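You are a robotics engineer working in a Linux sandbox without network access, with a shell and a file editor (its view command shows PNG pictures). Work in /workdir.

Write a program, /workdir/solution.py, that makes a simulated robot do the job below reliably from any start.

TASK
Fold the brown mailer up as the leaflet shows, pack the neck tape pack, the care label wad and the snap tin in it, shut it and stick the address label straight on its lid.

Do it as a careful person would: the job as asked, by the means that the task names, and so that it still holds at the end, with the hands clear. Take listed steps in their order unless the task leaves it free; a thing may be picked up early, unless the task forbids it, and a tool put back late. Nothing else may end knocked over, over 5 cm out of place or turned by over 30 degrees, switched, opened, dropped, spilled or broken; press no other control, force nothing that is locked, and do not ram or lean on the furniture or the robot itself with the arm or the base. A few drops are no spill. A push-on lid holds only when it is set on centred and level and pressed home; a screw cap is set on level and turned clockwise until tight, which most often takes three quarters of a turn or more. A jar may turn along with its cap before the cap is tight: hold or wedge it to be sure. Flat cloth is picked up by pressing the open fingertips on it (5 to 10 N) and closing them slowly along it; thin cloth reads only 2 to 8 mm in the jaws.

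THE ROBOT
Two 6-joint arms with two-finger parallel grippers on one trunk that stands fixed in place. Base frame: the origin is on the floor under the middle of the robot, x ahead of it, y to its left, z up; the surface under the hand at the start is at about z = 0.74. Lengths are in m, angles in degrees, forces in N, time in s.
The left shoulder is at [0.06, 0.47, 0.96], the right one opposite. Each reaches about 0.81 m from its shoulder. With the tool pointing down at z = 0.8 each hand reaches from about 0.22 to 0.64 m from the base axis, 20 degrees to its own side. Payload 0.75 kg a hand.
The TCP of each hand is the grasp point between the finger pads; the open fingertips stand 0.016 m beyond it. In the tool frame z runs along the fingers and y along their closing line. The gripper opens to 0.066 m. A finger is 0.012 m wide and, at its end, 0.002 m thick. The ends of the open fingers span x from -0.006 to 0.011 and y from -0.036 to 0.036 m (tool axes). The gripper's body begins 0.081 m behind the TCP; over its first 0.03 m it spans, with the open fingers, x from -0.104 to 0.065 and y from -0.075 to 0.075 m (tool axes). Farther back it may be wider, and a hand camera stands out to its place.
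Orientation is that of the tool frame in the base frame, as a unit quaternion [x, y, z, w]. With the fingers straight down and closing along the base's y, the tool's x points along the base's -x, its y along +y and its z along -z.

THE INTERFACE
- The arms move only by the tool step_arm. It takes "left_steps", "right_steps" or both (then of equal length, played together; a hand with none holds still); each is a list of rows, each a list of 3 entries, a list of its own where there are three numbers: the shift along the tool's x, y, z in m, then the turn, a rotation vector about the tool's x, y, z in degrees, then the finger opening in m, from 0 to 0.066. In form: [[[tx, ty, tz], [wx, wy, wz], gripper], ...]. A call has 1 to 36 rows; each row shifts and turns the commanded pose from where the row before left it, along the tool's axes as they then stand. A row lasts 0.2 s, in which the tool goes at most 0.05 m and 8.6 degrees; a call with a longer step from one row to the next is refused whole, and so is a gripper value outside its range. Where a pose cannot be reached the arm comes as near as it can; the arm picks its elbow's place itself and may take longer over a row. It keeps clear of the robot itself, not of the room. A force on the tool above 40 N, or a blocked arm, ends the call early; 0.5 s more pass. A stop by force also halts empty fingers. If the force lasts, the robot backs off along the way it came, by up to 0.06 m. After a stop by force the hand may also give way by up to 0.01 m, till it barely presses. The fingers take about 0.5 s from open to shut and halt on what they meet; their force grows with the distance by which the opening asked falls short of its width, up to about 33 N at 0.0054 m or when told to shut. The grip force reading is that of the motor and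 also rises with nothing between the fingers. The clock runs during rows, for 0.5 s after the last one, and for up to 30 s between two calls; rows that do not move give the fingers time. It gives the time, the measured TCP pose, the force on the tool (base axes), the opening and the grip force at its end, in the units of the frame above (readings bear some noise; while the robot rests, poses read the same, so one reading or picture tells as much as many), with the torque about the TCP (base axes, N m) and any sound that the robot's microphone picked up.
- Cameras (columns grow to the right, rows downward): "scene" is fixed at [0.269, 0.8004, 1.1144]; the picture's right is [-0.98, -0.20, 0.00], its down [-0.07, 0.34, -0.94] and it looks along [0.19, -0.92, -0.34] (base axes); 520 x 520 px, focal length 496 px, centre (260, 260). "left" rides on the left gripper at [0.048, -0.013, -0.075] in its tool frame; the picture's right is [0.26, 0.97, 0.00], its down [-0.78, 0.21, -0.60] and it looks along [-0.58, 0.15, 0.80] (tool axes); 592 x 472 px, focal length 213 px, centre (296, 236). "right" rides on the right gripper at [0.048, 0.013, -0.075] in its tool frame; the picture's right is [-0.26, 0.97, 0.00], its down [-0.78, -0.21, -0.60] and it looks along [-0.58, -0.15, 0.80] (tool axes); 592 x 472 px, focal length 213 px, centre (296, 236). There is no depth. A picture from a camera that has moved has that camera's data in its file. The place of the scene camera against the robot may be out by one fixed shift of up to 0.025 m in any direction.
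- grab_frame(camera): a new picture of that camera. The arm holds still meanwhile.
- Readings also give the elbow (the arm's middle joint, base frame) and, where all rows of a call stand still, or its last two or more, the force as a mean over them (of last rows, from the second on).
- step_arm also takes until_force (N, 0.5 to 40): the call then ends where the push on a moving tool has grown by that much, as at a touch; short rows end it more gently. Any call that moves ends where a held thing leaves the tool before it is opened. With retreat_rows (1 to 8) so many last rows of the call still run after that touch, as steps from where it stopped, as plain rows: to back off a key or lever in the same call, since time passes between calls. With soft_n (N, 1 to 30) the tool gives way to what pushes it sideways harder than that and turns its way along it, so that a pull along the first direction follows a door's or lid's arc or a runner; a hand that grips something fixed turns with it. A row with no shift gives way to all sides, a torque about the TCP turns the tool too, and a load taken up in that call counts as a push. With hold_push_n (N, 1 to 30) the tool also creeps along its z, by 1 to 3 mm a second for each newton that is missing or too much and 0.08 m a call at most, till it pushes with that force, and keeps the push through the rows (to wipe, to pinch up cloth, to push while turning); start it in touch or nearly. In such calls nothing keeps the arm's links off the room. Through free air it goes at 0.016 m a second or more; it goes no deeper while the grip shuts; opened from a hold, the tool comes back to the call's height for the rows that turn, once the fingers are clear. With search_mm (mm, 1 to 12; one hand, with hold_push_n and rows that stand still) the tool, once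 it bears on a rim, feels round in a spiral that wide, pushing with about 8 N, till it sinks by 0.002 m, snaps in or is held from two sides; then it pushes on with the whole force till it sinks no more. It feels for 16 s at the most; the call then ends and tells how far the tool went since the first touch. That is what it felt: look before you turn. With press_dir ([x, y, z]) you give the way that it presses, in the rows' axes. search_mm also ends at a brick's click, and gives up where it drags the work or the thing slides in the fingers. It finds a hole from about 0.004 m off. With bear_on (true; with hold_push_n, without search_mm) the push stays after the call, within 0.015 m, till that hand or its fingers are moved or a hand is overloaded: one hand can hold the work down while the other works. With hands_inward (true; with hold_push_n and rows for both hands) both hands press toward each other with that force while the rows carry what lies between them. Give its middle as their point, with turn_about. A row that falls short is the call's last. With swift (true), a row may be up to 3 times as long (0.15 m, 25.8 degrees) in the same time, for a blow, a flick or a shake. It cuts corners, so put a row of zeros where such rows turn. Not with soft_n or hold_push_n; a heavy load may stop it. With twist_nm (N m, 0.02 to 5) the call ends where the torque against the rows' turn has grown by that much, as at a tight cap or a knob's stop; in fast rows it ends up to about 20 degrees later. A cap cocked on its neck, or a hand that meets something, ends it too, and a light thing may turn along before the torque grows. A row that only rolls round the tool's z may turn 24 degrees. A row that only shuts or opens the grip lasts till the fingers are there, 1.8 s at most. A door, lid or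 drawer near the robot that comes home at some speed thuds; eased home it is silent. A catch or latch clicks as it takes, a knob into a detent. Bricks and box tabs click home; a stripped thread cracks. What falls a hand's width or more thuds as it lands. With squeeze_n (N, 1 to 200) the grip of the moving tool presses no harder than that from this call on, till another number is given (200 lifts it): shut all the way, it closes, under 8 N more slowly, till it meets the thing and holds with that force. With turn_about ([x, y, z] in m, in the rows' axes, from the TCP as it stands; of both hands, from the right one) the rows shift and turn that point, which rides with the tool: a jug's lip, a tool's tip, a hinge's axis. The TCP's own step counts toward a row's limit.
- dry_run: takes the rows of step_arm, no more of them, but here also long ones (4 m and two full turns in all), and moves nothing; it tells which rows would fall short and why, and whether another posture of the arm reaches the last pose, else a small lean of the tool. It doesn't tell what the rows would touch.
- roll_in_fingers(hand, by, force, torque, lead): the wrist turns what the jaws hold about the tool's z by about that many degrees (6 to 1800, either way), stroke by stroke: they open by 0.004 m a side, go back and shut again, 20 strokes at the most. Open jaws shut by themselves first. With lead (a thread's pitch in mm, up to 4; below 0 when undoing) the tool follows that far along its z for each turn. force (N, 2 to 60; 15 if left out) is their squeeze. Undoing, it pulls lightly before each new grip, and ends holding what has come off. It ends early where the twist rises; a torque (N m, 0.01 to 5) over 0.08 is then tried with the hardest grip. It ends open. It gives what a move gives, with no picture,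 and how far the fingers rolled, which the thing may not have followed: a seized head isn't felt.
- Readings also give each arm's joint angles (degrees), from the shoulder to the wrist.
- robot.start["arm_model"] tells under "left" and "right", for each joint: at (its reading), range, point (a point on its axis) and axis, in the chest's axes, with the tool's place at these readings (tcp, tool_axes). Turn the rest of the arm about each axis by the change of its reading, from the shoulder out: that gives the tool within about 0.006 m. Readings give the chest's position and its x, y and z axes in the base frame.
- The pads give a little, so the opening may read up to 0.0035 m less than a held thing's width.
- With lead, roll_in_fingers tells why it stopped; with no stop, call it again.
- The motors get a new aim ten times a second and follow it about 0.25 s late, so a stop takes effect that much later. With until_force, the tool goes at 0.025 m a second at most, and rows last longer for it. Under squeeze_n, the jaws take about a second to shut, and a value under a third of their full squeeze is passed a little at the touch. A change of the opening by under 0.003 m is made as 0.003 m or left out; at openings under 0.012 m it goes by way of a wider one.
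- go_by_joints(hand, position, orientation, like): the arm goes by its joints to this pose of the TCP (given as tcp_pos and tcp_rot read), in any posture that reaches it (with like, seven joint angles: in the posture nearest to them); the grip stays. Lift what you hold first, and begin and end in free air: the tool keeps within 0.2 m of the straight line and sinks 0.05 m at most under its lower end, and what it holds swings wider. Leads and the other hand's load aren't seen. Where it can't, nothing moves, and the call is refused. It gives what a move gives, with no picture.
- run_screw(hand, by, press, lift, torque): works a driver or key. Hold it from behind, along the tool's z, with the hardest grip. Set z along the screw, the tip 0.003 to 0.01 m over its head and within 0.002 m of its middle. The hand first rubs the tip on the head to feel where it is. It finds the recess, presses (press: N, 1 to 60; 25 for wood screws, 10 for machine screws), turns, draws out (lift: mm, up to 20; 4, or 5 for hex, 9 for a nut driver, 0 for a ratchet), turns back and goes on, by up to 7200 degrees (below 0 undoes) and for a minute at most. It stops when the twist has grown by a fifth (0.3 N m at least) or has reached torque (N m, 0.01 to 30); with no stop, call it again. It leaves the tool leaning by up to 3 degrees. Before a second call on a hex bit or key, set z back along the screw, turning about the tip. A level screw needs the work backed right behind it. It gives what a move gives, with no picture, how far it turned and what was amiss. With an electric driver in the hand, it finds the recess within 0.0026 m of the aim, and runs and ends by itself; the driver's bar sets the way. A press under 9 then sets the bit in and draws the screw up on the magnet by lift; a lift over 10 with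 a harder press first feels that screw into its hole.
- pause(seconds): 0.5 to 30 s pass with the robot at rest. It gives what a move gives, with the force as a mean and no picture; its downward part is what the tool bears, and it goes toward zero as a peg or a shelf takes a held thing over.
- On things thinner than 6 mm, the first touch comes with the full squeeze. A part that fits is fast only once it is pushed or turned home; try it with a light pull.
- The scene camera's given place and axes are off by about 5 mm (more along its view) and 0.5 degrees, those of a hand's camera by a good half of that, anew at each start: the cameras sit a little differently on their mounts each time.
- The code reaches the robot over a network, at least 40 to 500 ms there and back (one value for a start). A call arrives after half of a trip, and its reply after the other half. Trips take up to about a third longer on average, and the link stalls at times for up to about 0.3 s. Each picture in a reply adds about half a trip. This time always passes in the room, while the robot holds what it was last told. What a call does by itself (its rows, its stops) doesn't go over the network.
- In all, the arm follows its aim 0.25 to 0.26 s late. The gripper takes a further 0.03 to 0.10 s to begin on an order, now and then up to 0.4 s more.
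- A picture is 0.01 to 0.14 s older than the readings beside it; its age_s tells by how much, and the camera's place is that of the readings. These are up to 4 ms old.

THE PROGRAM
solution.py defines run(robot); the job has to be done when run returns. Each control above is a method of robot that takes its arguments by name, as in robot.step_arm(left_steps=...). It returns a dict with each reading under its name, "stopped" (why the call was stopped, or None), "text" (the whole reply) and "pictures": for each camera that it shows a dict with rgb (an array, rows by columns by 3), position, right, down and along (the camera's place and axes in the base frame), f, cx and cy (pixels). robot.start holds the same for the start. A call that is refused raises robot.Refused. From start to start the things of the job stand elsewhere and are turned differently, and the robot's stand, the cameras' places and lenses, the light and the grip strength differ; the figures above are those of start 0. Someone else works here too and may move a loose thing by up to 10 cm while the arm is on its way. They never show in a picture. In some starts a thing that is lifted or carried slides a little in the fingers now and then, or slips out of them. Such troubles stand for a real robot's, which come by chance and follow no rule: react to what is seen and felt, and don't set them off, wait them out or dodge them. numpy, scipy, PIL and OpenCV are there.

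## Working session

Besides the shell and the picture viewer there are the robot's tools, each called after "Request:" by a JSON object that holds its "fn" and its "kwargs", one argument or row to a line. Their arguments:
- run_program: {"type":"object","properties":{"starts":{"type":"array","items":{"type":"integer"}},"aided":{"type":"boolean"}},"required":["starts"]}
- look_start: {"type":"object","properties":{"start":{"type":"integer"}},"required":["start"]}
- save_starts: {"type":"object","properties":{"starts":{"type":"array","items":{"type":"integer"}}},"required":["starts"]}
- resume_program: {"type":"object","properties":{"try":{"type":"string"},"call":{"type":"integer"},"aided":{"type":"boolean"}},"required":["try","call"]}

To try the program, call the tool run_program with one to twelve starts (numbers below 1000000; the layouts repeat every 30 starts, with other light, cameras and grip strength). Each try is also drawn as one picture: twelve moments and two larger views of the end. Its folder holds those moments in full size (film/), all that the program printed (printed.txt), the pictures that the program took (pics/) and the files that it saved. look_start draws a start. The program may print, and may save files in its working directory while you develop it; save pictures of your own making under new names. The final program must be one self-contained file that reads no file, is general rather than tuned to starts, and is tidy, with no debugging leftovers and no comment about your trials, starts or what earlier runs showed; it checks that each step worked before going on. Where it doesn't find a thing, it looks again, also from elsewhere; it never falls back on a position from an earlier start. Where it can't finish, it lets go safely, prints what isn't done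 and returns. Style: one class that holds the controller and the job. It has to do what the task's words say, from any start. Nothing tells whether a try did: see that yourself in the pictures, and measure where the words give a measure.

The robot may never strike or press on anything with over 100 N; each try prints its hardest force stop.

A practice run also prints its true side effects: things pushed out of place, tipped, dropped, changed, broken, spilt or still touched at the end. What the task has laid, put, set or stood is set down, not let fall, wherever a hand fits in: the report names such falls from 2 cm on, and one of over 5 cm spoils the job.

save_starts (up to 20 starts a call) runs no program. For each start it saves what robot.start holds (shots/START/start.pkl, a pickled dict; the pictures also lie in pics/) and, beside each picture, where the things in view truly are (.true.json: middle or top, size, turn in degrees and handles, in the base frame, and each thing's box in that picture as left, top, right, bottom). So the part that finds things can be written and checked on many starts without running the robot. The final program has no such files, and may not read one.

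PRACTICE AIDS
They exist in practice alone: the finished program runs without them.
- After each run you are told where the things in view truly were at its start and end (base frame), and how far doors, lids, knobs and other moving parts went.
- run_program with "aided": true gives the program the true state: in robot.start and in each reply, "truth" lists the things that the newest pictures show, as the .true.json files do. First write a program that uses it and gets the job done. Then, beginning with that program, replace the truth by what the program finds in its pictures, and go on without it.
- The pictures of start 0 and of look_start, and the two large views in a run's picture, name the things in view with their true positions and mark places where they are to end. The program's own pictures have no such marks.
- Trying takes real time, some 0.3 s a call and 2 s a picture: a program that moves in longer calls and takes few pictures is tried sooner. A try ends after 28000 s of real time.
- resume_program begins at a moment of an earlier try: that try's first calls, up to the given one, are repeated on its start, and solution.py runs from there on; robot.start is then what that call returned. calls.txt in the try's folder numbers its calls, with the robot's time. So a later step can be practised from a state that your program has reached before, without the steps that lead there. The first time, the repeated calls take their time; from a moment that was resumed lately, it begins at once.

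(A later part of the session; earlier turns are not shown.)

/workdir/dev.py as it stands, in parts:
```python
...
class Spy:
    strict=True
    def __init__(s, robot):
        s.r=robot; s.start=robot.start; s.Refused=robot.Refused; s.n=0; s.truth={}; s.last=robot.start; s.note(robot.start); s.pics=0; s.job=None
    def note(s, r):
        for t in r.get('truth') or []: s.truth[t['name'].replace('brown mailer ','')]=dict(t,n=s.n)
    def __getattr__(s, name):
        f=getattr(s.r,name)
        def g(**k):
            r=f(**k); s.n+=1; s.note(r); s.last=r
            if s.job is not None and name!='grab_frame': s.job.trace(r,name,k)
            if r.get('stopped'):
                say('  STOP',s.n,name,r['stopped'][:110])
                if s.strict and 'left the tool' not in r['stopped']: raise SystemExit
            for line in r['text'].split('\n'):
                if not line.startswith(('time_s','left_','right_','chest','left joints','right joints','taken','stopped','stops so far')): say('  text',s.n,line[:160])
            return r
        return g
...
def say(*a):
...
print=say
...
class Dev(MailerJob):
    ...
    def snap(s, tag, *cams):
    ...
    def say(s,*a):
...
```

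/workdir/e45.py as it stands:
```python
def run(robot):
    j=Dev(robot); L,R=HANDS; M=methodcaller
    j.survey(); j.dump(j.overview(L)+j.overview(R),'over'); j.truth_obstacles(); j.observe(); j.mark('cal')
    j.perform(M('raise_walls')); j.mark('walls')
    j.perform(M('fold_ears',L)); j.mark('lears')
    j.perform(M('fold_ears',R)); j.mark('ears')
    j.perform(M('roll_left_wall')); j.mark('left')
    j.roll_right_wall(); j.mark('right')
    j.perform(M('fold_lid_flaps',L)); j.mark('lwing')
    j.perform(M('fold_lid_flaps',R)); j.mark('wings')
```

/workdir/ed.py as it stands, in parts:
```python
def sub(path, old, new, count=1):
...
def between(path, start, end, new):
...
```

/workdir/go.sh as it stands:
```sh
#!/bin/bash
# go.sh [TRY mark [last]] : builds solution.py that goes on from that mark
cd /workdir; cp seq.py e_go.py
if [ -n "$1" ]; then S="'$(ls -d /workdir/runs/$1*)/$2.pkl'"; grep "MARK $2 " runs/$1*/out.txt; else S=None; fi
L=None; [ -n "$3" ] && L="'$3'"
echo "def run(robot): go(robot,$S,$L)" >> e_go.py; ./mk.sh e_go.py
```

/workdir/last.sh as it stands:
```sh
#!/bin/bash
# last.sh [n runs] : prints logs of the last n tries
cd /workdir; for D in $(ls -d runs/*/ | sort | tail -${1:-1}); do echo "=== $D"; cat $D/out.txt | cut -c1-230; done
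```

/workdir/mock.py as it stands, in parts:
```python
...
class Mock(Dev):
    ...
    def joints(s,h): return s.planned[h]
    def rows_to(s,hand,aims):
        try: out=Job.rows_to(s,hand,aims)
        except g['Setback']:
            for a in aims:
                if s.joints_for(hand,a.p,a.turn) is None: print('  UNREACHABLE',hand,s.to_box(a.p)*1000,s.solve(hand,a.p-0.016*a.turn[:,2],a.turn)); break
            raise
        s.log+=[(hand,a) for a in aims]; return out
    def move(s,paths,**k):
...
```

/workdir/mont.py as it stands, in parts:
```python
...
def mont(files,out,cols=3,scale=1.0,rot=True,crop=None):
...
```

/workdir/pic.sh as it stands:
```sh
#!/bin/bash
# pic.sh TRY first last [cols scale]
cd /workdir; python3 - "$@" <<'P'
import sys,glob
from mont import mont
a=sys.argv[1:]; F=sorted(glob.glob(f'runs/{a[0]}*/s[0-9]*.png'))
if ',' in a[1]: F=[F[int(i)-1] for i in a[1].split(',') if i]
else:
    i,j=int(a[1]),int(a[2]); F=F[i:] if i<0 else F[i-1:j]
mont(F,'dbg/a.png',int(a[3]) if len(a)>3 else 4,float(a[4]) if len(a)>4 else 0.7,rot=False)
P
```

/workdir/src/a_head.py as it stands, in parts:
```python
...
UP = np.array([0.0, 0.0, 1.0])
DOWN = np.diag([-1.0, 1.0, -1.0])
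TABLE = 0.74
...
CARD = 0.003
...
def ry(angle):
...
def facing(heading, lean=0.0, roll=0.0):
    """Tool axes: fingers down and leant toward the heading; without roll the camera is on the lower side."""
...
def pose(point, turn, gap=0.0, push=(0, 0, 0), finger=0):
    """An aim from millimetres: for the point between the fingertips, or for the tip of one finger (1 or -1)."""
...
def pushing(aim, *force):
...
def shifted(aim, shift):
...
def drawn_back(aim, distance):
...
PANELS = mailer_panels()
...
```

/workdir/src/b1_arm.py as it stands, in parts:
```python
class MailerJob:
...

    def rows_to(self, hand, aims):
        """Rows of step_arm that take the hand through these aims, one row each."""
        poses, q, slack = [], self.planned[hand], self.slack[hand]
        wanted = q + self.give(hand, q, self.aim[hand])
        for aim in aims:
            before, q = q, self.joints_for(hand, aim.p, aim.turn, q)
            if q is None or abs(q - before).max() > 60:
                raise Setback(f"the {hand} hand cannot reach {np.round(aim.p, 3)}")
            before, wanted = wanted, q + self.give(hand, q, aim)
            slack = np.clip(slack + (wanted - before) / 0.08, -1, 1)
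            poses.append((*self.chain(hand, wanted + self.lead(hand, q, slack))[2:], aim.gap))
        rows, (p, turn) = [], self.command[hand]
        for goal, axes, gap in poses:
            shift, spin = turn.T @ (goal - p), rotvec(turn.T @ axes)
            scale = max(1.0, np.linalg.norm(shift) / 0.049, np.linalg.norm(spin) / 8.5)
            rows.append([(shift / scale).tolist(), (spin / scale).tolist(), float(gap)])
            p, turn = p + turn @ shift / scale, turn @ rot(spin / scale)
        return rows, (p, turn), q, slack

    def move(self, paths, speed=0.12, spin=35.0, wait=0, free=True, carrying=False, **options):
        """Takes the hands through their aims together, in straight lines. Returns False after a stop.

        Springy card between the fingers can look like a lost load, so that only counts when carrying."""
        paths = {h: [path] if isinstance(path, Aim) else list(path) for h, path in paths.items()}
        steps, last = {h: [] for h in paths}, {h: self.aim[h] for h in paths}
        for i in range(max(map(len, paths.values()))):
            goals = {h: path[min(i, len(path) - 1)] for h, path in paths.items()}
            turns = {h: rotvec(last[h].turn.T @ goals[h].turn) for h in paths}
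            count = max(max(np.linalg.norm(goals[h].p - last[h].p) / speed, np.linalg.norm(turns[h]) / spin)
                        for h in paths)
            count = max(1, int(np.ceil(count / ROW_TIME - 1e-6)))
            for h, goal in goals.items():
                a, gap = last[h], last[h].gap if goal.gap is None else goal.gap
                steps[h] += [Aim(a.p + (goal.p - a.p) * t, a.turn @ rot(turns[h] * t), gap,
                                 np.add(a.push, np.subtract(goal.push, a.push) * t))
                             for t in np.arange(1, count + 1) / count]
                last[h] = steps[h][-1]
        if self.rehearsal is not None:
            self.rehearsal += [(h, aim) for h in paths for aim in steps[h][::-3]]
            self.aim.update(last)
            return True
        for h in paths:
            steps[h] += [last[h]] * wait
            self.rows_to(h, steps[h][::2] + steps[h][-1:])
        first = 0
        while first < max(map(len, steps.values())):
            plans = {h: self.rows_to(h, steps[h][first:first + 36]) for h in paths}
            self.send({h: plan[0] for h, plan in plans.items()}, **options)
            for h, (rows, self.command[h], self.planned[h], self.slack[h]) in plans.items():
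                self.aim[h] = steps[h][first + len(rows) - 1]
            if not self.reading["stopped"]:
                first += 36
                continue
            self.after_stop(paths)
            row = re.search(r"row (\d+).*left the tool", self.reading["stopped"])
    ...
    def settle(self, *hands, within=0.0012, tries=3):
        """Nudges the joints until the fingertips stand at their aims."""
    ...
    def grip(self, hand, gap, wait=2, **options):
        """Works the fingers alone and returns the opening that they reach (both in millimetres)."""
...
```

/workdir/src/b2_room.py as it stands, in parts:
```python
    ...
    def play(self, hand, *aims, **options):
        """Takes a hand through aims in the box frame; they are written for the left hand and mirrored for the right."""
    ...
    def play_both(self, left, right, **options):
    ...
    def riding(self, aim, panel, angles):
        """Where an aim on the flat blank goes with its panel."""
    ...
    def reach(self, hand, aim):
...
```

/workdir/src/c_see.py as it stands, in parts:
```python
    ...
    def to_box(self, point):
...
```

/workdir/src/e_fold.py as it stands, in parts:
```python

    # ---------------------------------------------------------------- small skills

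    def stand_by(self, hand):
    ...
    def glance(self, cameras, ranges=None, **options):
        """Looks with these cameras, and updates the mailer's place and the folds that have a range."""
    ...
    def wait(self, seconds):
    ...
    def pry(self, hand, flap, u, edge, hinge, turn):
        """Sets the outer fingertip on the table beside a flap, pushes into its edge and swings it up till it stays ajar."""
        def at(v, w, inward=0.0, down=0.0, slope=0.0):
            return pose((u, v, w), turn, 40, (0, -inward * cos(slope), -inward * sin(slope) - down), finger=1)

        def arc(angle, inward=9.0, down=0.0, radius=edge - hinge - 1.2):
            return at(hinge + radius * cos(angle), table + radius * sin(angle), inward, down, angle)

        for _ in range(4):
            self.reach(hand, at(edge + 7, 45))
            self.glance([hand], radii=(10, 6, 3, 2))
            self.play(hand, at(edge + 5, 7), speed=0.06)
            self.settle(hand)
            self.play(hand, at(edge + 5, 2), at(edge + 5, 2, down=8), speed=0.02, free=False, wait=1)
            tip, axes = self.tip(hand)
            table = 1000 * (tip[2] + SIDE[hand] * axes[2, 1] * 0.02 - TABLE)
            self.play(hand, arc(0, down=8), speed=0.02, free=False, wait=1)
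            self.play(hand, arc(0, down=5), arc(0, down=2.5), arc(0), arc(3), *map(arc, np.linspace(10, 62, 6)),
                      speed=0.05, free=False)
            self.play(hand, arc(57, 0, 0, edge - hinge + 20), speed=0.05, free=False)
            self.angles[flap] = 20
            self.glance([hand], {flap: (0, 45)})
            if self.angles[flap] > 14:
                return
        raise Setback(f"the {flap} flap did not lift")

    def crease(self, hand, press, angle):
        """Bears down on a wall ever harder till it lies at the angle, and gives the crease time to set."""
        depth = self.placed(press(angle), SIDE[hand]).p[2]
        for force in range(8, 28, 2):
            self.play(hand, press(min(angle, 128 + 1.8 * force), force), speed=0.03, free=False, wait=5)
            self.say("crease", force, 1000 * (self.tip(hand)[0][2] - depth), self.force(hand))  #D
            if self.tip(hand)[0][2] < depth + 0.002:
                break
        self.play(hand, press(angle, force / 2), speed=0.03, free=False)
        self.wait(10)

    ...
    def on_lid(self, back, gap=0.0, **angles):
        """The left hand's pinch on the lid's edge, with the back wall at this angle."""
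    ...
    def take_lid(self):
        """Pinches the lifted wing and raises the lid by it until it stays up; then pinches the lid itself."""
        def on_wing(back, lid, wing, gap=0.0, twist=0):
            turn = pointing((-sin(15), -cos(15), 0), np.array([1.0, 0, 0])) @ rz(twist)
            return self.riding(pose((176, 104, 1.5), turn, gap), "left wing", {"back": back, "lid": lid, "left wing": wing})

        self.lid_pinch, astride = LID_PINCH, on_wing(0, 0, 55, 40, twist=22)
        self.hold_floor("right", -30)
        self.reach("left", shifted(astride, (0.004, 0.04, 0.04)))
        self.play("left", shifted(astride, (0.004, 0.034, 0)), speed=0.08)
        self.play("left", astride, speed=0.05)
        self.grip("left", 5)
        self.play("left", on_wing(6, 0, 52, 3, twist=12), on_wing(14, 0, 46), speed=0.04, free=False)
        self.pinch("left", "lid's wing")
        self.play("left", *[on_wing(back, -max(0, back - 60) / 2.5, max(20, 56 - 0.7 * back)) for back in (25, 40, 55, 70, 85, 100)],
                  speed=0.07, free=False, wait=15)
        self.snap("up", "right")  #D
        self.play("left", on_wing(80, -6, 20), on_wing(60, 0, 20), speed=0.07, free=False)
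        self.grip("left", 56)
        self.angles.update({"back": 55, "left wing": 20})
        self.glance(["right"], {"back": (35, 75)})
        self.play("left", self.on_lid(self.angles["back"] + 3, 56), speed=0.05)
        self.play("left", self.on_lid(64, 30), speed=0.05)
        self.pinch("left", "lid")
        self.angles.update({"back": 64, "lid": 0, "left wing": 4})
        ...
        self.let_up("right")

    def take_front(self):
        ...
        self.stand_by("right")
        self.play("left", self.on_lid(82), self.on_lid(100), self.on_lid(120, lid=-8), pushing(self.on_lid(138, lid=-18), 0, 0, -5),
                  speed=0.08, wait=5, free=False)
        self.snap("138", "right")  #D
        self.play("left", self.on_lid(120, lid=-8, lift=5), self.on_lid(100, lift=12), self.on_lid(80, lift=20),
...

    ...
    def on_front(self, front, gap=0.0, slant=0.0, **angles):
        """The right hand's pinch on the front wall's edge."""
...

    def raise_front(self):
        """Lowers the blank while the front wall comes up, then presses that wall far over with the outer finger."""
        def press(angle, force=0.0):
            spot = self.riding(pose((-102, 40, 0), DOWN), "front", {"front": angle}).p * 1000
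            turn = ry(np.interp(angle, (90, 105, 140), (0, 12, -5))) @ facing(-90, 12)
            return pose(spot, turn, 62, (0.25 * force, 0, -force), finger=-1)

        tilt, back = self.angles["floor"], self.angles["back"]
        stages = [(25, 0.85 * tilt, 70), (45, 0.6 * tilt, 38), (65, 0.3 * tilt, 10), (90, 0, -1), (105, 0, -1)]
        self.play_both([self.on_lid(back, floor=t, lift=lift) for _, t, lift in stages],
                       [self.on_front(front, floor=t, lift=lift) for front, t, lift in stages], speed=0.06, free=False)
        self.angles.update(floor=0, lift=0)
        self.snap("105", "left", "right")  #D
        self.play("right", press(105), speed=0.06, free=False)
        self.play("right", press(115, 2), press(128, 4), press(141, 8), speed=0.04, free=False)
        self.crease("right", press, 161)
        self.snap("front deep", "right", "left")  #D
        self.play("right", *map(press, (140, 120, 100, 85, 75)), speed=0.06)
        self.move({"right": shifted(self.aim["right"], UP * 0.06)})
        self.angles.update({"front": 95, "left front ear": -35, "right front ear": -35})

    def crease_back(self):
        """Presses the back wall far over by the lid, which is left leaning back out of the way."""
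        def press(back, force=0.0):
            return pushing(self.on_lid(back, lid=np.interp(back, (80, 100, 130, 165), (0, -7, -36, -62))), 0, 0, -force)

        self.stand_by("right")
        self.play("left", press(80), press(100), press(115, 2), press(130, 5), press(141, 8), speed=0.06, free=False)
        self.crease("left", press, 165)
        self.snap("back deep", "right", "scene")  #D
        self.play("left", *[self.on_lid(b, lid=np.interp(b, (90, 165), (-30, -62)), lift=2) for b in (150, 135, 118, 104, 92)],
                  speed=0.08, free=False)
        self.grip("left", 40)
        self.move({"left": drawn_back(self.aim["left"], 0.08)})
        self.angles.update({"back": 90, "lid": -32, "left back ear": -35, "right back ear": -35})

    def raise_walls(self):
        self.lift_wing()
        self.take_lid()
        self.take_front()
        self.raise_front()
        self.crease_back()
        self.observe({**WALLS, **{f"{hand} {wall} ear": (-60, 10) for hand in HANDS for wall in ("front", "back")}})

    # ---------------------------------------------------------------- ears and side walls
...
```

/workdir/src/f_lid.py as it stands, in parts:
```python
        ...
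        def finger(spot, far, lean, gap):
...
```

```bash
cd /workdir && python3 - <<'E'
from ed import *
B,E1='b1_arm.py','e_fold.py'
sub('dev.py','strict=True','strict=False')
sub(B,'''    def rows_to(self, hand, aims):
        """Rows of step_arm that take the hand through these aims, one row each."""''','''    def rows_to(self, hand, aims, gently=False):
        """Rows of step_arm that take the hand through these aims, one row each. Gently, the lead changes sides slowly."""''')
sub(B,'''            slack = np.clip(slack + (wanted - before) / 0.08, -1, 1)
''','''            slack = np.clip(slack + np.clip((wanted - before) / 0.08, -most, most), -1, 1)
''')
sub(B,'''        poses, q, slack = [], self.planned[hand], self.slack[hand]
''','''        poses, q, slack, most = [], self.planned[hand], self.slack[hand], 0.25 if gently else 2
''')
sub(B,'free=True, carrying=False, **options','free=True, carrying=False, gently=False, **options')
sub(B,'''            count = max(max(np.linalg.norm(goals[h].p - last[h].p) / speed, np.linalg.norm(turns[h]) / spin)
                        for h in paths)
''','''            count = max(max(np.linalg.norm(goals[h].p - last[h].p) / speed, np.linalg.norm(turns[h]) / spin,
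                            np.linalg.norm(np.subtract(goals[h].push, last[h].push)) / (5 if gently else 25)) for h in paths)
''')
sub(B,'self.rows_to(h, steps[h][first:first + 36])','self.rows_to(h, steps[h][first:first + 36], gently)')
sub('mock.py','def rows_to(s,hand,aims):','def rows_to(s,hand,aims,gently=False):')
sub(E1,'''        for _ in range(4):
            self.reach(hand, at(edge + 7, 45))
            self.glance([hand], radii=(10, 6, 3, 2))
            self.play(hand, at(edge + 5, 7), speed=0.06)
            self.settle(hand)
            self.play(hand, at(edge + 5, 2), at(edge + 5, 2, down=8), speed=0.02, free=False, wait=1)
''','''        for beside in (3, 4, 5, 3, 6):
            self.reach(hand, at(edge + 7, 45))
            self.glance([hand], radii=(10, 6, 3, 2))
            self.play(hand, at(edge + beside, 7), speed=0.06)
            self.settle(hand)
            self.play(hand, at(edge + beside, 2), at(edge + beside, 2, down=6), speed=0.02, free=False, wait=1)
''')
sub(E1,'''            self.play(hand, arc(0, down=8), speed=0.02, free=False, wait=1)
            self.play(hand, arc(0, down=5), arc(0, down=2.5), arc(0), arc(3), *map(arc, np.linspace(10, 62, 6)),
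                      speed=0.05, free=False)
''','''            self.play(hand, arc(0, 6, 6.5), arc(0, 8, 3), arc(0), speed=0.02, free=False, gently=True)
            self.play(hand, arc(3), *map(arc, np.linspace(10, 62, 6)), speed=0.05, free=False)
''')
between(E1,'    def crease(','    # ------','''    def crease(self, hand, press, reached, angle):
        """Bears down on a wall ever harder till it lies at the angle, and gives the crease time to set."""
        for force in np.arange(9, 28, 1.5):
            self.play(hand, press(min(angle, 128 + 1.8 * force), force), speed=0.03, free=False, wait=4)
            self.say("crease", force, reached(), self.force(hand))  #D
            if reached() > angle - 1.5:
                break
        self.play(hand, press(angle, force / 2), speed=0.03, free=False)
        self.wait(10)

''')
sub(E1,'''        self.angles.update({"back": 55, "left wing": 20})
        self.glance(["right"], {"back": (35, 75)})
        self.play("left", self.on_lid(self.angles["back"] + 3, 56), speed=0.05)
''','''        self.angles.update({"back": 46, "left wing": 20})
        self.play("left", self.on_lid(48, 56), speed=0.05)
''')
between(E1,'    def raise_front(','    def raise_walls(','''    def raise_front(self):
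        """Lowers the blank onto the table while the front wall comes up."""
        tilt, back = self.angles["floor"], self.angles["back"]
        stages = [(25, 0.85 * tilt, 70), (45, 0.6 * tilt, 38), (65, 0.3 * tilt, 10), (90, 0, -1), (105, 0, -1)]
        self.play_both([self.on_lid(back, floor=t, lift=lift) for _, t, lift in stages],
                       [self.on_front(front, floor=t, lift=lift) for front, t, lift in stages], speed=0.06, free=False)
        self.angles.update(floor=0, lift=0, front=100)

    def crease_front(self, angle):
        """Presses the front wall far over with the outer finger."""
        def press(front, force=0.0):
            spot = self.riding(pose((-102, 40, 0), DOWN), "front", {"front": front}).p * 1000
            turn = ry(np.interp(front, (90, 105, 140), (0, 12, -5))) @ facing(-90, 12)
            return pose(spot, turn, 62, (0.25 * force, 0, -force), finger=-1)

        def reached():
            tip, axes = self.tip("right")
            u, _, w = min((self.to_box(tip + way * 0.031 * axes[:, 1]) for way in (-1, 1)), key=lambda p: p[0]) - PANELS["front"].hinge
            return 180 - np.degrees(np.arctan2(w - CARD / 2, u))

        self.play("right", press(100), speed=0.06, free=False)
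        self.glance(["right"], {"front": (85, 110)})
        self.play("right", press(105), press(115, 2), press(128, 5), press(138, 8), speed=0.04, free=False)
        self.angles["front"] = 138
        self.glance(["right"], {"front": (120, 150)})
        self.crease("right", press, reached, angle)
        self.snap("front deep", "right", "left")  #D
        self.play("right", *map(press, (140, 120, 100, 85, 75)), speed=0.06)
        self.move({"right": shifted(self.aim["right"], UP * 0.06)})
        self.angles.update({"front": 90, "left front ear": -8, "right front ear": -8})
        self.stand_by("right")
        self.glance(["right"], {"front": (70, 110), "back": (45, 85)})

    def crease_back(self, angle):
        """Presses the back wall far over by the lid, which is left leaning back out of the way."""
        def press(back, force=0.0):
            return pushing(self.on_lid(back, lid=np.interp(back, (80, 100, 130, 165), (0, -7, -36, -62))), 0, 0, -force)

        def reached():
            tried = np.arange(100, 180)
            return np.interp(TABLE - self.tip("left")[0][2], [-press(back).p[2] for back in tried], tried)

        self.play("left", press(80, 3), press(90, 7), speed=0.06, free=False, wait=3)
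        self.say("slip", 1000 * (self.tip("left")[0][2] - self.aim["left"].p[2]))  #D
        self.lid_pinch = shifted(self.lid_pinch, (self.tip("left")[0][2] - self.aim["left"].p[2], 0, 0))
        self.play("left", press(105, 8), press(120, 8), press(132, 8), press(141, 8), speed=0.05, free=False)
        self.crease("left", press, reached, angle)
        self.snap("back deep", "right", "scene")  #D
        self.play("left", *[self.on_lid(b, lid=np.interp(b, (90, 165), (-30, -62)), lift=2) for b in (150, 135, 118, 104, 92)],
                  speed=0.08, free=False)
        self.grip("left", 40)
        self.move({"left": drawn_back(self.aim["left"], 0.08)})
        self.angles.update({"back": 90, "lid": -32, "left back ear": -35, "right back ear": -35})

''')
sub(E1,'''        self.raise_front()
        self.crease_back()
''','''        self.raise_front()
        self.crease_front(155)
        self.crease_back(160)
''')
sub(E1,'''        self.play("left", self.on_lid(82), self.on_lid(100), self.on_lid(120, lid=-8), pushing(self.on_lid(138, lid=-18), 0, 0, -5),
                  speed=0.08, wait=5, free=False)
''','''        self.play("left", *[pushing(self.on_lid(back, lid=lid), 0, 0, -force)
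                            for back, lid, force in ((82, 0, 2), (100, 0, 5), (120, -8, 6), (136, -18, 6))],
                  speed=0.08, wait=5, free=False)
''')
E
python3 mock.py e45.py 2>&1 | cut -c1-200 | grep 'walls\|FAIL\|ok\|Error'; ./go.sh
```

```text
  line 4>perform>raise_walls>raise_front `self.play_both([self.on_lid(back, floor=t, lift=lift) for _,` left left wing=2
  line 4>perform>raise_walls>raise_front `self.play_both([self.on_lid(back, floor=t, lift=lift) for _,` right obst=10 floor=1
mock ok
```

Request:
{"fn": "run_program", "kwargs": {
  "starts": [8,1,12],
  "aided": true
}}

```text
start 8: the program ran to its end; ended at 782 s after 383 calls; force stops 0; side effects: none; picture: runs/087_start8/film.png
truly, at the start (base frame, m): brown mailer middle [0.306, -0.032, 0.741], turned -86.0 degrees; neck tape pack middle [0.463, 0.302, 0.756], turned 174.0 degrees; brown mailer inside top [0.31, -0.031, 0.743], turned -86.0 degrees; care label wad middle [0.471, 0.439, 0.757], turned -179.0 degrees; snap tin middle [0.463, 0.373, 0.757], turned 177.0 degrees; address label middle [0.412, -0.296, 0.816], turned -70.0 degrees; trim board middle [0.467, 0.37, 0.744], turned 177.0 degrees; brown mailer back wall middle [0.394, -0.026, 0.741], turned to -0.0 degrees (shut 90.0, open 0.0); brown mailer right back ear middle [0.4, -0.141, 0.741], turned to 0.0 degrees (shut 90.0, open 0.0); brown mailer right outer wall middle [0.314, -0.156, 0.741], turned to -0.0 degrees (shut 90.0, open 0.0); brown mailer lid middle [0.48, -0.021, 0.741], turned to -0.0 degrees (shut 90.0, open 0.0); brown mailer front wall middle [0.219, -0.037, 0.741], turned to 0.0 degrees (shut 90.0, open 0.0); brown mailer left back ear middle [0.385, 0.089,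 0.741], turned to 0.0 degrees (shut 90.0, open 0.0); brown mailer left outer wall middle [0.298, 0.093, 0.741], turned to -0.0 degrees (shut 90.0, open 0.0); brown mailer right wall top middle [0.317, -0.191, 0.741], turned to 0.0 degrees (shut 90.0, open 0.0); brown mailer right lid wing middle [0.488, -0.126, 0.741], turned to 0.0 degrees (shut 90.0, open 0.0)
truly, at the end (base frame, m): brown mailer middle [0.33, 0.019, 0.741], turned -89.0 degrees; care label wad middle [0.471, 0.439, 0.757], turned -179.0 degrees; address label middle [0.412, -0.296, 0.816], turned -70.0 degrees; brown mailer right lid wing middle [0.394, -0.061, 0.864], turned to 91.1 degrees (shut 90.0, open 0.0); brown mailer left lid wing middle [0.392, 0.099, 0.864], turned to 96.7 degrees (shut 90.0, open 0.0); brown mailer left wall top middle [0.328, 0.109, 0.805], turned to 81.8 degrees (shut 90.0, open 0.0); brown mailer right wall top middle [0.331, -0.071, 0.805], turned to 81.7 degrees (shut 90.0, open 0.0); brown mailer left outer wall middle [0.328, 0.113, 0.773], turned to 89.6 degrees (shut 90.0, open 0.0); brown mailer left front ear middle [0.296, 0.109, 0.772], turned to 89.5 degrees (shut 90.0, open 0.0); brown mailer right outer wall middle [0.331, -0.074, 0.773], turned to 89.6 degrees (shut 90.0, open 0.0); brown mailer left inner wall middle [0.328, 0.105, 0.774], turned to 97.5 degrees (shut 90.0, open 0.0); brown mailer right front ear middle [0.3, -0.072, 0.772], turned to 89.5 degrees (shut 90.0, open 0.0); brown mailer right inner wall middle [0.331, -0.067, 0.774], turned to 97.5 degrees (shut 90.0, open 0.0); brown mailer tuck flap middle [0.425, 0.021, 0.924], turned to 60.4 degrees (shut 90.0, open 0.0); label feeder middle [0.469, -0.276, 0.777], turned -70.0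 degrees; brown mailer lid middle [0.413, 0.021, 0.852], turned to -29.4 degrees (shut 90.0, open 0.0)
truly, parts that move: brown mailer back wall turns from 90 (shut) to 0 (open) degrees: -0 at the start, -0 to 162.1 on the way, 90 at the end; brown mailer right back ear turns from 90 (shut) to 0 (open) degrees: 0 at the start, -38.3 to 144.6 on the way, 89.5 at the end; brown mailer right outer wall turns from 90 (shut) to 0 (open) degrees: -0 at the start, -1.9 to 90.4 on the way, 89.6 at the end; brown mailer lid turns from 90 (shut) to 0 (open) degrees: -0 at the start, -58.8 to 9.4 on the way, -29.4 at the end; brown mailer front wall turns from 90 (shut) to 0 (open) degrees: 0 at the start, 0 to 155.1 on the way, 89.5 at the end; brown mailer left back ear turns from 90 (shut) to 0 (open) degrees: 0 at the start, -75.8 to 146.4 on the way, 89.5 at the end; brown mailer left outer wall turns from 90 (shut) to 0 (open) degrees: -0 at the start, -2.4 to 90.4 on the way, 89.6 at the end; brown mailer right wall top turns from 90 (shut) to 0 (open) degrees: 0 at the start, 0 to 98.2 on the way, 81.7 at the end

start 1: the program ran to its end; ended at 239 s after 118 calls; force stops 0; side effects: tp box is still touched; picture: runs/087_start1/film.png
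truly, at the start (base frame, m): brown mailer middle [0.312, 0.146, 0.741], turned -114.0 degrees; neck tape pack middle [0.315, 0.462, 0.756], turned 74.0 degrees; brown mailer inside top [0.315, 0.145, 0.743], turned -114.0 degrees; care label wad middle [0.449, 0.43, 0.757], turned 81.0 degrees; snap tin middle [0.385, 0.449, 0.757], turned 77.0 degrees; address label middle [0.401, -0.204, 0.816], turned -92.0 degrees; brown mailer right outer wall middle [0.261, 0.032, 0.741], turned to -0.0 degrees (shut 90.0, open 0.0); brown mailer right wall top middle [0.246, 0.0, 0.741], turned to 0.0 degrees (shut 90.0, open 0.0); brown mailer right back ear middle [0.344, 0.006, 0.741], turned to 0.0 degrees (shut 90.0, open 0.0); brown mailer right inner wall middle [0.232, -0.031, 0.741], turned to 0.0 degrees (shut 90.0, open 0.0); brown mailer right front ear middle [0.186, 0.077, 0.741], turned to -0.0 degrees (shut 90.0, open 0.0); brown mailer back wall middle [0.392, 0.111, 0.741], turned to -0.0 degrees (shut 90.0, open 0.0); brown mailer right lid wing middle [0.428, -0.021, 0.741], turned to 0.0 degrees (shut 90.0, open 0.0); trim board middle [0.381, 0.446, 0.744], turned 77.0 degrees; brown mailer front wall middle [0.231, 0.182, 0.741], turned to 0.0 degrees (shut 90.0, open 0.0); brown mailer lid middle [0.471, 0.075, 0.741], turned to -0.0 degrees (shut 90.0, open 0.0)
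truly, at the end (base frame, m): brown mailer middle [0.34, 0.072, 0.741], turned -104.0 degrees; neck tape pack middle [0.315, 0.462, 0.756], turned 74.0 degrees; brown mailer inside top [0.344, 0.071, 0.743], turned -104.0 degrees; care label wad middle [0.449, 0.43, 0.757], turned 81.0 degrees; snap tin middle [0.385, 0.449, 0.757], turned 77.0 degrees; address label middle [0.401, -0.204, 0.816], turned -92.0 degrees; brown mailer front wall middle [0.256, 0.094, 0.742], turned to 0.1 degrees (shut 90.0, open 0.0); brown mailer left lid wing middle [0.536, 0.13, 0.749], turned to 19.9 degrees (shut 90.0, open 0.0); brown mailer right outer wall middle [0.309, -0.049, 0.742], turned to 0.0 degrees (shut 90.0, open 0.0); brown mailer right front ear middle [0.228, -0.017, 0.742], turned to 0.0 degrees (shut 90.0, open 0.0); brown mailer left back ear middle [0.453, 0.162, 0.742], turned to 0.0 degrees (shut 90.0, open 0.0); brown mailer back wall middle [0.426, 0.051, 0.742], turned to -0.0 degrees (shut 90.0, open 0.0); brown mailer right wall top middle [0.301, -0.082, 0.742], turned to -0.0 degrees (shut 90.0, open 0.0); brown mailer right back ear middle [0.396, -0.06, 0.742], turned to 0.0 degrees (shut 90.0, open 0.0); brown mailer lid middle [0.509, 0.029, 0.741], turned to -0.0 degrees (shut 90.0, open 0.0); brown mailer right inner wall middle [0.292, -0.116, 0.742], turned to -0.0 degrees (shut 90.0, open 0.0)
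truly, parts that move: brown mailer right outer wall turns from 90 (shut) to 0 (open) degrees: -0 at the start, -0 to -0 on the way, 0 at the end; brown mailer right wall top turns from 90 (shut) to 0 (open) degrees: 0 at the start, 0 to 0 on the way, -0 at the end; brown mailer right back ear turns from 90 (shut) to 0 (open) degrees: 0 at the start, 0 to 0 on the way, 0 at the end; brown mailer right inner wall turns from 90 (shut) to 0 (open) degrees: 0 at the start, 0 to 0 on the way, -0 at the end; brown mailer right front ear turns from 90 (shut) to 0 (open) degrees: -0 at the start, -0 to -0 on the way, 0 at the end; brown mailer back wall turns from 90 (shut) to 0 (open) degrees: -0 at the start, -0 to -0 on the way, -0 at the end; brown mailer right lid wing turns from 90 (shut) to 0 (open) degrees: 0 at the start, 0 to 0.1 on the way, 0.1 at the end; brown mailer front wall turns from 90 (shut) to 0 (open) degrees: 0 at the start, 0 to 0.1 on the way, 0.1 at the end

start 12: the program ran to its end; ended at 230 s after 130 calls; force stops 0; side effects: tp box lid is still touched; picture: runs/087_start12/film.png
truly, at the start (base frame, m): brown mailer middle [0.319, 0.144, 0.741], turned -128.0 degrees; neck tape pack middle [0.52, 0.379, 0.756], turned -165.0 degrees; brown mailer inside top [0.322, 0.142, 0.743], turned -128.0 degrees; care label wad middle [0.478, 0.51, 0.757], turned -158.0 degrees; snap tin middle [0.495, 0.445, 0.757], turned -162.0 degrees; address label middle [0.374, -0.208, 0.816], turned -57.0 degrees; brown mailer right outer wall middle [0.243, 0.046, 0.741], turned to -0.0 degrees (shut 90.0, open 0.0); brown mailer right back ear middle [0.317, 0.001, 0.741], turned to 0.0 degrees (shut 90.0, open 0.0); brown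 mailer right wall top middle [0.221, 0.018, 0.741], turned to 0.0 degrees (shut 90.0, open 0.0); brown mailer right inner wall middle [0.2, -0.009, 0.741], turned to 0.0 degrees (shut 90.0, open 0.0); brown mailer right front ear middle [0.18, 0.107, 0.741], turned to -0.0 degrees (shut 90.0, open 0.0); brown mailer back wall middle [0.389, 0.091, 0.741], turned to -0.0 degrees (shut 90.0, open 0.0); brown mailer front wall middle [0.25, 0.198, 0.741], turned to 0.0 degrees (shut 90.0, open 0.0); brown mailer right lid wing middle [0.393, -0.046, 0.741], turned to 0.0 degrees (shut 90.0, open 0.0); brown mailer lid middle [0.457, 0.038, 0.741], turned to -0.0 degrees (shut 90.0, open 0.0); brown mailer left back ear middle [0.458, 0.182, 0.741], turned to 0.0 degrees (shut 90.0, open 0.0)
truly, at the end (base frame, m): brown mailer middle [0.326, 0.149, 0.742], turned -126.0 degrees; neck tape pack middle [0.52, 0.379, 0.756], turned -165.0 degrees; brown mailer inside top [0.329, 0.147, 0.743], turned -126.0 degrees; care label wad middle [0.478, 0.51, 0.757], turned -158.0 degrees; snap tin middle [0.495, 0.445, 0.757], turned -162.0 degrees; address label middle [0.374, -0.208, 0.816], turned -57.0 degrees; brown mailer lid middle [0.467, 0.047, 0.741], turned to 0.0 degrees (shut 90.0, open 0.0); brown mailer left back ear middle [0.461, 0.188, 0.756], turned to 34.8 degrees (shut 90.0, open 0.0); brown mailer tuck flap middle [0.534, -0.001, 0.741], turned to 0.0 degrees (shut 90.0, open 0.0); brown mailer back wall middle [0.397, 0.098, 0.741], turned to -0.0 degrees (shut 90.0, open 0.0); brown mailer right lid wing middle [0.406, -0.038, 0.742], turned to 0.0 degrees (shut 90.0, open 0.0); brown mailer left lid wing middle [0.529, 0.132, 0.742], turned to 0.1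 degrees (shut 90.0, open 0.0); brown mailer left outer wall middle [0.399, 0.251, 0.742], turned to 0.0 degrees (shut 90.0, open 0.0); brown mailer left wall top middle [0.419, 0.279, 0.742], turned to -0.0 degrees (shut 90.0, open 0.0); brown mailer right back ear middle [0.328, 0.005, 0.742], turned to 0.0 degrees (shut 90.0, open 0.0); brown mailer left inner wall middle [0.439, 0.307, 0.742], turned to -0.0 degrees (shut 90.0, open 0.0)
truly, parts that move: brown mailer right outer wall turns from 90 (shut) to 0 (open) degrees: -0 at the start, -0 to -0 on the way, 0 at the end; brown mailer right back ear turns from 90 (shut) to 0 (open) degrees: 0 at the start, 0 to 0 on the way, 0 at the end; brown mailer right wall top turns from 90 (shut) to 0 (open) degrees: 0 at the start, 0 to 0 on the way, 0 at the end; brown mailer right inner wall turns from 90 (shut) to 0 (open) degrees: 0 at the start, 0 to 0 on the way, 0 at the end; brown mailer right front ear turns from 90 (shut) to 0 (open) degrees: -0 at the start, -0 to -0 on the way, 0 at the end; brown mailer back wall turns from 90 (shut) to 0 (open) degrees: -0 at the start, -0 to -0 on the way, -0 at the end; brown mailer front wall turns from 90 (shut) to 0 (open) degrees: 0 at the start, 0 to 0.1 on the way, 0.1 at the end; brown mailer right lid wing turns from 90 (shut) to 0 (open) degrees: 0 at the start, 0 to 0 on the way, 0 at the end
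```

```bash
cd /workdir && ./last.sh 3 | grep -v '^      fit\|pinch\|see box' | sed 's/|.*//' | cut -c1-170
```

```text
=== runs/087_start1/
    calibrated 8 [ 2.5  5.3  3.8  3.4 12.7 15.5  3.8 10.6] [296.1 146.  -23.6]
MARK cal call 50 t 95.1
    shift left [  0.3   0.2 -23.5] [0.3 0.1 0. ] {'card': 18, 'way': 22, 'right room': 9, 'right ease': 9, 'left room': 23, 'left ease': 16}
    shift left [  0.3   0.1 -10.8] [0.3 0.1 0. ] {'card': 18, 'way': 19, 'right room': 9, 'right ease': 9, 'left room': 23, 'left ease': 16}
    shift left [  0.3   0.1 -11. ] [0.3 0.1 0. ] {'card': 18, 'way': 18, 'right room': 9, 'right ease': 9, 'left room': 23, 'left ease': 16}
    STAGE operator.methodcaller('raise_walls') [  0.3   0.1 -11. ] {'card': 18, 'way': 18, 'right room': 9, 'right ease': 9, 'left room': 23, 'left ease': 16}
ERROR Setback('the left hand cannot reach [0.5 0.2 0.8]') run:1583 > go:1580 > <lambda>:1572 > perform:1478 > raise_walls:1138 > take_lid:1033 > play:443 > move:376 > row
=== runs/087_start12/
    calibrated 14 [0.8 1.5 0.9 1.3 0.8 0.5 0.6 1.7 1.1 0.9 1.  1.4 1.5 1.1] [317.7 149.3 -37. ]
MARK cal call 50 t 84.2
    shift left [  0.3   0.1 -36.9] [0.3 0.1 0. ] {'card': 15, 'way': 22, 'right room': 9, 'right ease': 7, 'left room': 15, 'left ease': 18}
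    shift left [ 0.3  0.1 -6. ] [0.3 0.1 0. ] {'card': 15, 'way': 16, 'right room': 9, 'right ease': 7, 'left room': 15, 'left ease': 18}
    shift left [ 0.3  0.1 -3.8] [0.3 0.1 0. ] {'card': 15, 'way': 17, 'right room': 9, 'right ease': 7, 'left room': 15, 'left ease': 18}
    STAGE operator.methodcaller('raise_walls') [ 0.3  0.1 -1.3] {'card': 15, 'way': 17, 'right room': 9, 'right ease': 7, 'left room': 15, 'left ease': 18}
ERROR Setback('the left wing flap did not lift') run:1583 > go:1580 > <lambda>:1572 > perform:1478 > raise_walls:1137 > lift_wing:1017 > pry:1001
=== runs/087_start8/
    calibrated 11 [0.9 0.8 0.5 1.  1.7 0.9 1.7 1.2 0.8 2.  0.3] [304.7 -33.8   4.2]
MARK cal call 50 t 79.2
    shift left [ 0.3 -0.   4.1] [0.3 0.  0. ] {'card': 21, 'way': 20, 'left room': 23, 'left ease': 13, 'right room': 9, 'right ease': 15}
    STAGE operator.methodcaller('raise_walls') [0.3 0.  1.4] {'card': 19, 'way': 31, 'left room': 18, 'left ease': 13, 'right room': 9, 'right ease': 14}
[97] up box [0.32, 0.028, 0.741] 1 t0 B=89 lw=20 
[108] 138 box [0.316, 0.029, 0.741] 0 t0 B=133 L=-12 lw=6 
    crease 9.0 139.57218193154426 [-7.5  2.6 12.5]
    crease 10.5 142.98206119966227 [-11.   -2.7  15.1]
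    crease 12.0 146.2237290443982 [-13.2  -6.4  17.5]
    crease 13.5 148.32340856863902 [-11.3  -4.   21.1]
    crease 15.0 150.63974344266174 [-12.8  -5.2  23.4]
    crease 16.5 152.2041967867426 [-10.7   0.9  23.5]
    crease 18.0 155.40446053568374 [-10.6   0.7  20.8]
[130] front deep box [0.341, 0.029, 0.742] 2 t0 F=151 B=70 L=-10 lw=5 
    slip -2.6312728365571747
    crease 9.0 140.12463535906875 [-2.1 -2.1 17.3]
    crease 10.5 143.4053591904833 [-2.3 -2.1 20.7]
    crease 12.0 146.27298398804612 [-1.6 -1.1 23.6]
    crease 13.5 148.75565559350878 [-3.4 -1.3 25.6]
    crease 15.0 151.03901774961489 [-4.  -1.4 28. ]
    crease 16.5 156.14584182228688 [-3.5 -4.3 26.5]
    crease 18.0 161.7635750883204 [-1.3 -8.2 25.3]
[147] back deep box [0.321, 0.031, 0.741] 1 t0 F=91 B=158 L=-57 lw=6 
MARK walls call 154 t 278.9
    STAGE operator.methodcaller('fold_ears', 'left') [0.3 0.  2.2] {'card': 43, 'way': 55, 'left room': 17, 'left ease': 8, 'right room': 53, 'right ease': 21}
[166] ear box [0.323, 0.029, 0.742] 2 t0 F=91? B=86 L=-30 lw=14 
[177] ear box [0.326, 0.028, 0.742] 1 t0 F=86 B=86? L=-30? lw=14? 
MARK lears call 187 t 361.2
    STAGE operator.methodcaller('fold_ears', 'right') [0.3 0.  1.3] {'card': 42, 'way': 54, 'left room': 56, 'left ease': 19, 'right room': 22, 'right ease': 13}
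[199] ear box [0.325, 0.028, 0.742] 0 t1 F=90? B=86 L=-32 lw=14? 
[210] ear box [0.325, 0.027, 0.743] 1 t0 F=88 B=89 L=-32? lw=14? 
MARK ears call 220 t 443.4
    STAGE operator.methodcaller('roll_left_wall') [0.3 0.  1.1] {'card': 44, 'way': 56, 'left room': 46, 'left ease': 10, 'right room': 38, 'right ease': 20}
[241] raised box [0.324, 0.025, 0.741] 0 t0 F=88 B=88 L=-32? lw=14 
  STOP 251 step_arm stopped in row 15 (left hand): the held thing left the tool; the commanded pose is now the measured one
[253] lifted box [0.328, 0.022, 0.741] 1 t0 F=87 B=88 L=-32 lw=14 
  text 254 heard: click, click
MARK left call 262 t 526.7
    STAGE operator.methodcaller('begin_right_wall') [0.3 0.  2. ] {'card': 33, 'way': 45, 'left room': 12, 'left ease': 35, 'right room': 11, 'right ease': 15}
    wall left 8.4
[285] raised box [0.328, 0.019, 0.743] 0 t1 F=88 B=88? L=-32? lw=14? 
  STOP 297 step_arm stopped in row 15 (right hand): the held thing left the tool; the commanded pose is now the measured one
[299] lifted box [0.328, 0.019, 0.741] 1 t0 F=88 B=88 L=-31 lw=15 
  STOP 300 step_arm stopped in row 4 (right hand): the held thing left the tool; the commanded pose is now the measured one
  text 300 heard: click, click
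MARK right call 309 t 612.8
    STAGE operator.methodcaller('fold_lid_flaps', 'left') [0.3 0.  1.5] {'card': 87, 'way': 99, 'left room': 65, 'left ease': 22, 'right room': 12, 'right ease': 21}
    wall right 8.4
[323] tuck box [0.329, 0.021, 0.741] 1 t0 F=89 B=89? L=-23 T=110 lw=15 
[333] left wing box [0.336, 0.02, 0.745] -2 t2 F=89 B=90? L=-11 T=61 lw=105 
[339] pushed box [0.33, 0.021, 0.743] 2 t1 F=89 B=90? L=-30 T=61 lw=117 
    crimp 0.0158 0.016590344664205618
[342] crimped box [0.33, 0.02, 0.743] 1 t1 F=90 B=90? L=-26 T=60 lw=162 
MARK lwing call 351 t 710.4
    STAGE operator.methodcaller('fold_lid_flaps', 'right') [0.3 0.  1.3] {'card': 87, 'way': 99, 'left room': 12, 'left ease': 22, 'right room': 16, 'right ease': 19}
    wall left 8.5
[365] right wing box [0.333, 0.02, 0.743] 3 t1 F=90 B=90? L=-14 T=60 lw=97? rw=106 
[371] pushed box [0.329, 0.019, 0.742] 1 t1 F=90 B=90? L=-31 T=60 lw=97? rw=114 
    crimp 0.0083 0.016590344664205618
[374] crimped box [0.329, 0.019, 0.742] 1 t0 F=90 B=90? L=-29 T=60 lw=97 rw=160 
MARK wings call 383 t 781.6
```

```bash
cd /workdir && head -9 runs/087_start12/out.txt | cut -c1-200; sed -n 28,44p runs/087_start12/trace.txt | cut -c1-200; head -12 runs/087_start1/out.txt | cut -c1-200; ./pic.sh 087_start1/ 1 8 4 0.7 2>/dev/null; python3 - <<'E'
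import glob
from mont import mont
F=sorted(glob.glob('runs/087_start1/pics/*.png')); print(len(F))
mont(F[:20],'dbg/a.png',5,0.6,rot=True)
E
```

```text
    calibrated 14 [0.8 1.5 0.9 1.3 0.8 0.5 0.6 1.7 1.1 0.9 1.  1.4 1.5 1.1] [317.7 149.3 -37. ]
[50] see box [0.319, 0.144, 0.741] -38 t0  | l[-20.4 189.9 169.7] F[0 0 4] r[ -20.  -188.9  171.8] F[0 0 2]
      fit [317.7 149.  -36.9] {}
MARK cal call 50 t 84.2
    shift left [  0.3   0.1 -36.9] [0.3 0.1 0. ] {'card': 15, 'way': 22, 'right room': 9, 'right ease': 7, 'left room': 15, 'left ease': 18}
[62] see box [0.313, 0.122, 0.742] -36 t0  | l[-31.9 201.6 170.2] F[ 6 -3 -2] r[   7.7 -176.8  170.3] F[2 0 3]
      fit [299.7  86.8  -6. ] {}
    shift left [ 0.3  0.1 -6. ] [0.3 0.1 0. ] {'card': 15, 'way': 16, 'right room': 9, 'right ease': 7, 'left room': 15, 'left ease': 18}
[74] see box [0.321, 0.136, 0.742] -36 t0  | l[-26.9 199.6 172.7] F[ 6 -3 -3] r[  -1.9 -179.   169.8] F[1 0 2]
48 t84 stand_by>travel rx11 [ -19.7 -189.2  171.8] F[0 0 2] g66.1 
51 t91 retire>travel rx18 [ 316.4 -400.3  238.2] F[7 3 1] g66.1 
52 t94 press_on>travel lx11 [20.3 16.9 65.3] F[1 0 3] g50.2 
53 t95 shift>press_on lx4 [20.  -0.3 10.2] F[0 1 3] g50.2 
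54 t97 shift>press_on lx4 [17.9 -0.4  4.2] F[-1  0 26] g49.8 
55 t98 press_on>relax lx1 [18.1 -0.4  4.6] F[ 2 -2 17] g49.8 
56 t102 _run_code>shift lx18 [13.4 -2.5  5.2] F[0 2 3] g50.2 
57 t104 shift>let_up lx4 [19.7 -0.2 11.6] F[ 0  0 -5] g50.2 
58 t105 shift>let_up lx3 [21.3 12.9 69.6] F[ 5 -6 -4] g50.2 
59 t108 stand_by>travel lx12 [-20.3 190.5 170.5] F[ 7 -2 -2] g66.1 
60 t111 stand_by>travel rx12 [ -20.9 -189.9  170.3] F[2 0 3] g66.1 
63 t116 retire>travel rx12 [  77.1 -442.3  240.7] F[ 0 -1 -5] g66.1 
64 t119 press_on>travel lx12 [18.5 15.4 60.4] F[-4  6  3] g50.2 
65 t120 shift>press_on lx4 [20.3  0.6  9.6] F[-4  5  4] g50.2 
66 t122 shift>press_on lx4 [19.8  0.5  4.4] F[ 3 -3 22] g49.8 
67 t123 press_on>relax lx1 [19.6  0.6  4.5] F[ 1 -2 10] g49.8 
68 t124 _run_code>shift lx5 [20.4  5.8  4.7] F[ 0 -6  6] g50.5 
    calibrated 8 [ 2.5  5.3  3.8  3.4 12.7 15.5  3.8 10.6] [296.1 146.  -23.6]
[50] see box [0.312, 0.146, 0.741] -24 t0  | l[-16.6 186.  169.2] F[ 0 -1  3] r[ -16.1 -194.1  167.5] F[0 2 4]
      fit [293.5 151.4 -23.5] {}
MARK cal call 50 t 95.1
    shift left [  0.3   0.2 -23.5] [0.3 0.1 0. ] {'card': 18, 'way': 22, 'right room': 9, 'right ease': 9, 'left room': 23, 'left ease': 16}
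[62] see box [0.337, 0.08, 0.742] -14 t0  | l[-50.7 176.7 170.5] F[ 7 -1 -2] r[  20.9 -196.4  168.2] F[2 0 3]
      fit [316.7  86.8 -10.8] {}
    shift left [  0.3   0.1 -10.8] [0.3 0.1 0. ] {'card': 18, 'way': 19, 'right room': 9, 'right ease': 9, 'left room': 23, 'left ease': 16}
[74] see box [0.338, 0.075, 0.742] -14 t0  | l[-52.7 179.9 169.7] F[ 6 -2 -2] r[  21.9 -194.6  169.3] F[2 1 4]
      fit [317.6  84.4 -11. ] {}
    shift left [  0.3   0.1 -11. ] [0.3 0.1 0. ] {'card': 18, 'way': 18, 'right room': 9, 'right ease': 9, 'left room': 23, 'left ease': 16}
[86] see box [0.339, 0.072, 0.741] -13 t0  | l[-55.  181.3 169. ] F[ 5 -1 -2] r[  19.5 -192.8  171. ] F[1 0 4]
35
```

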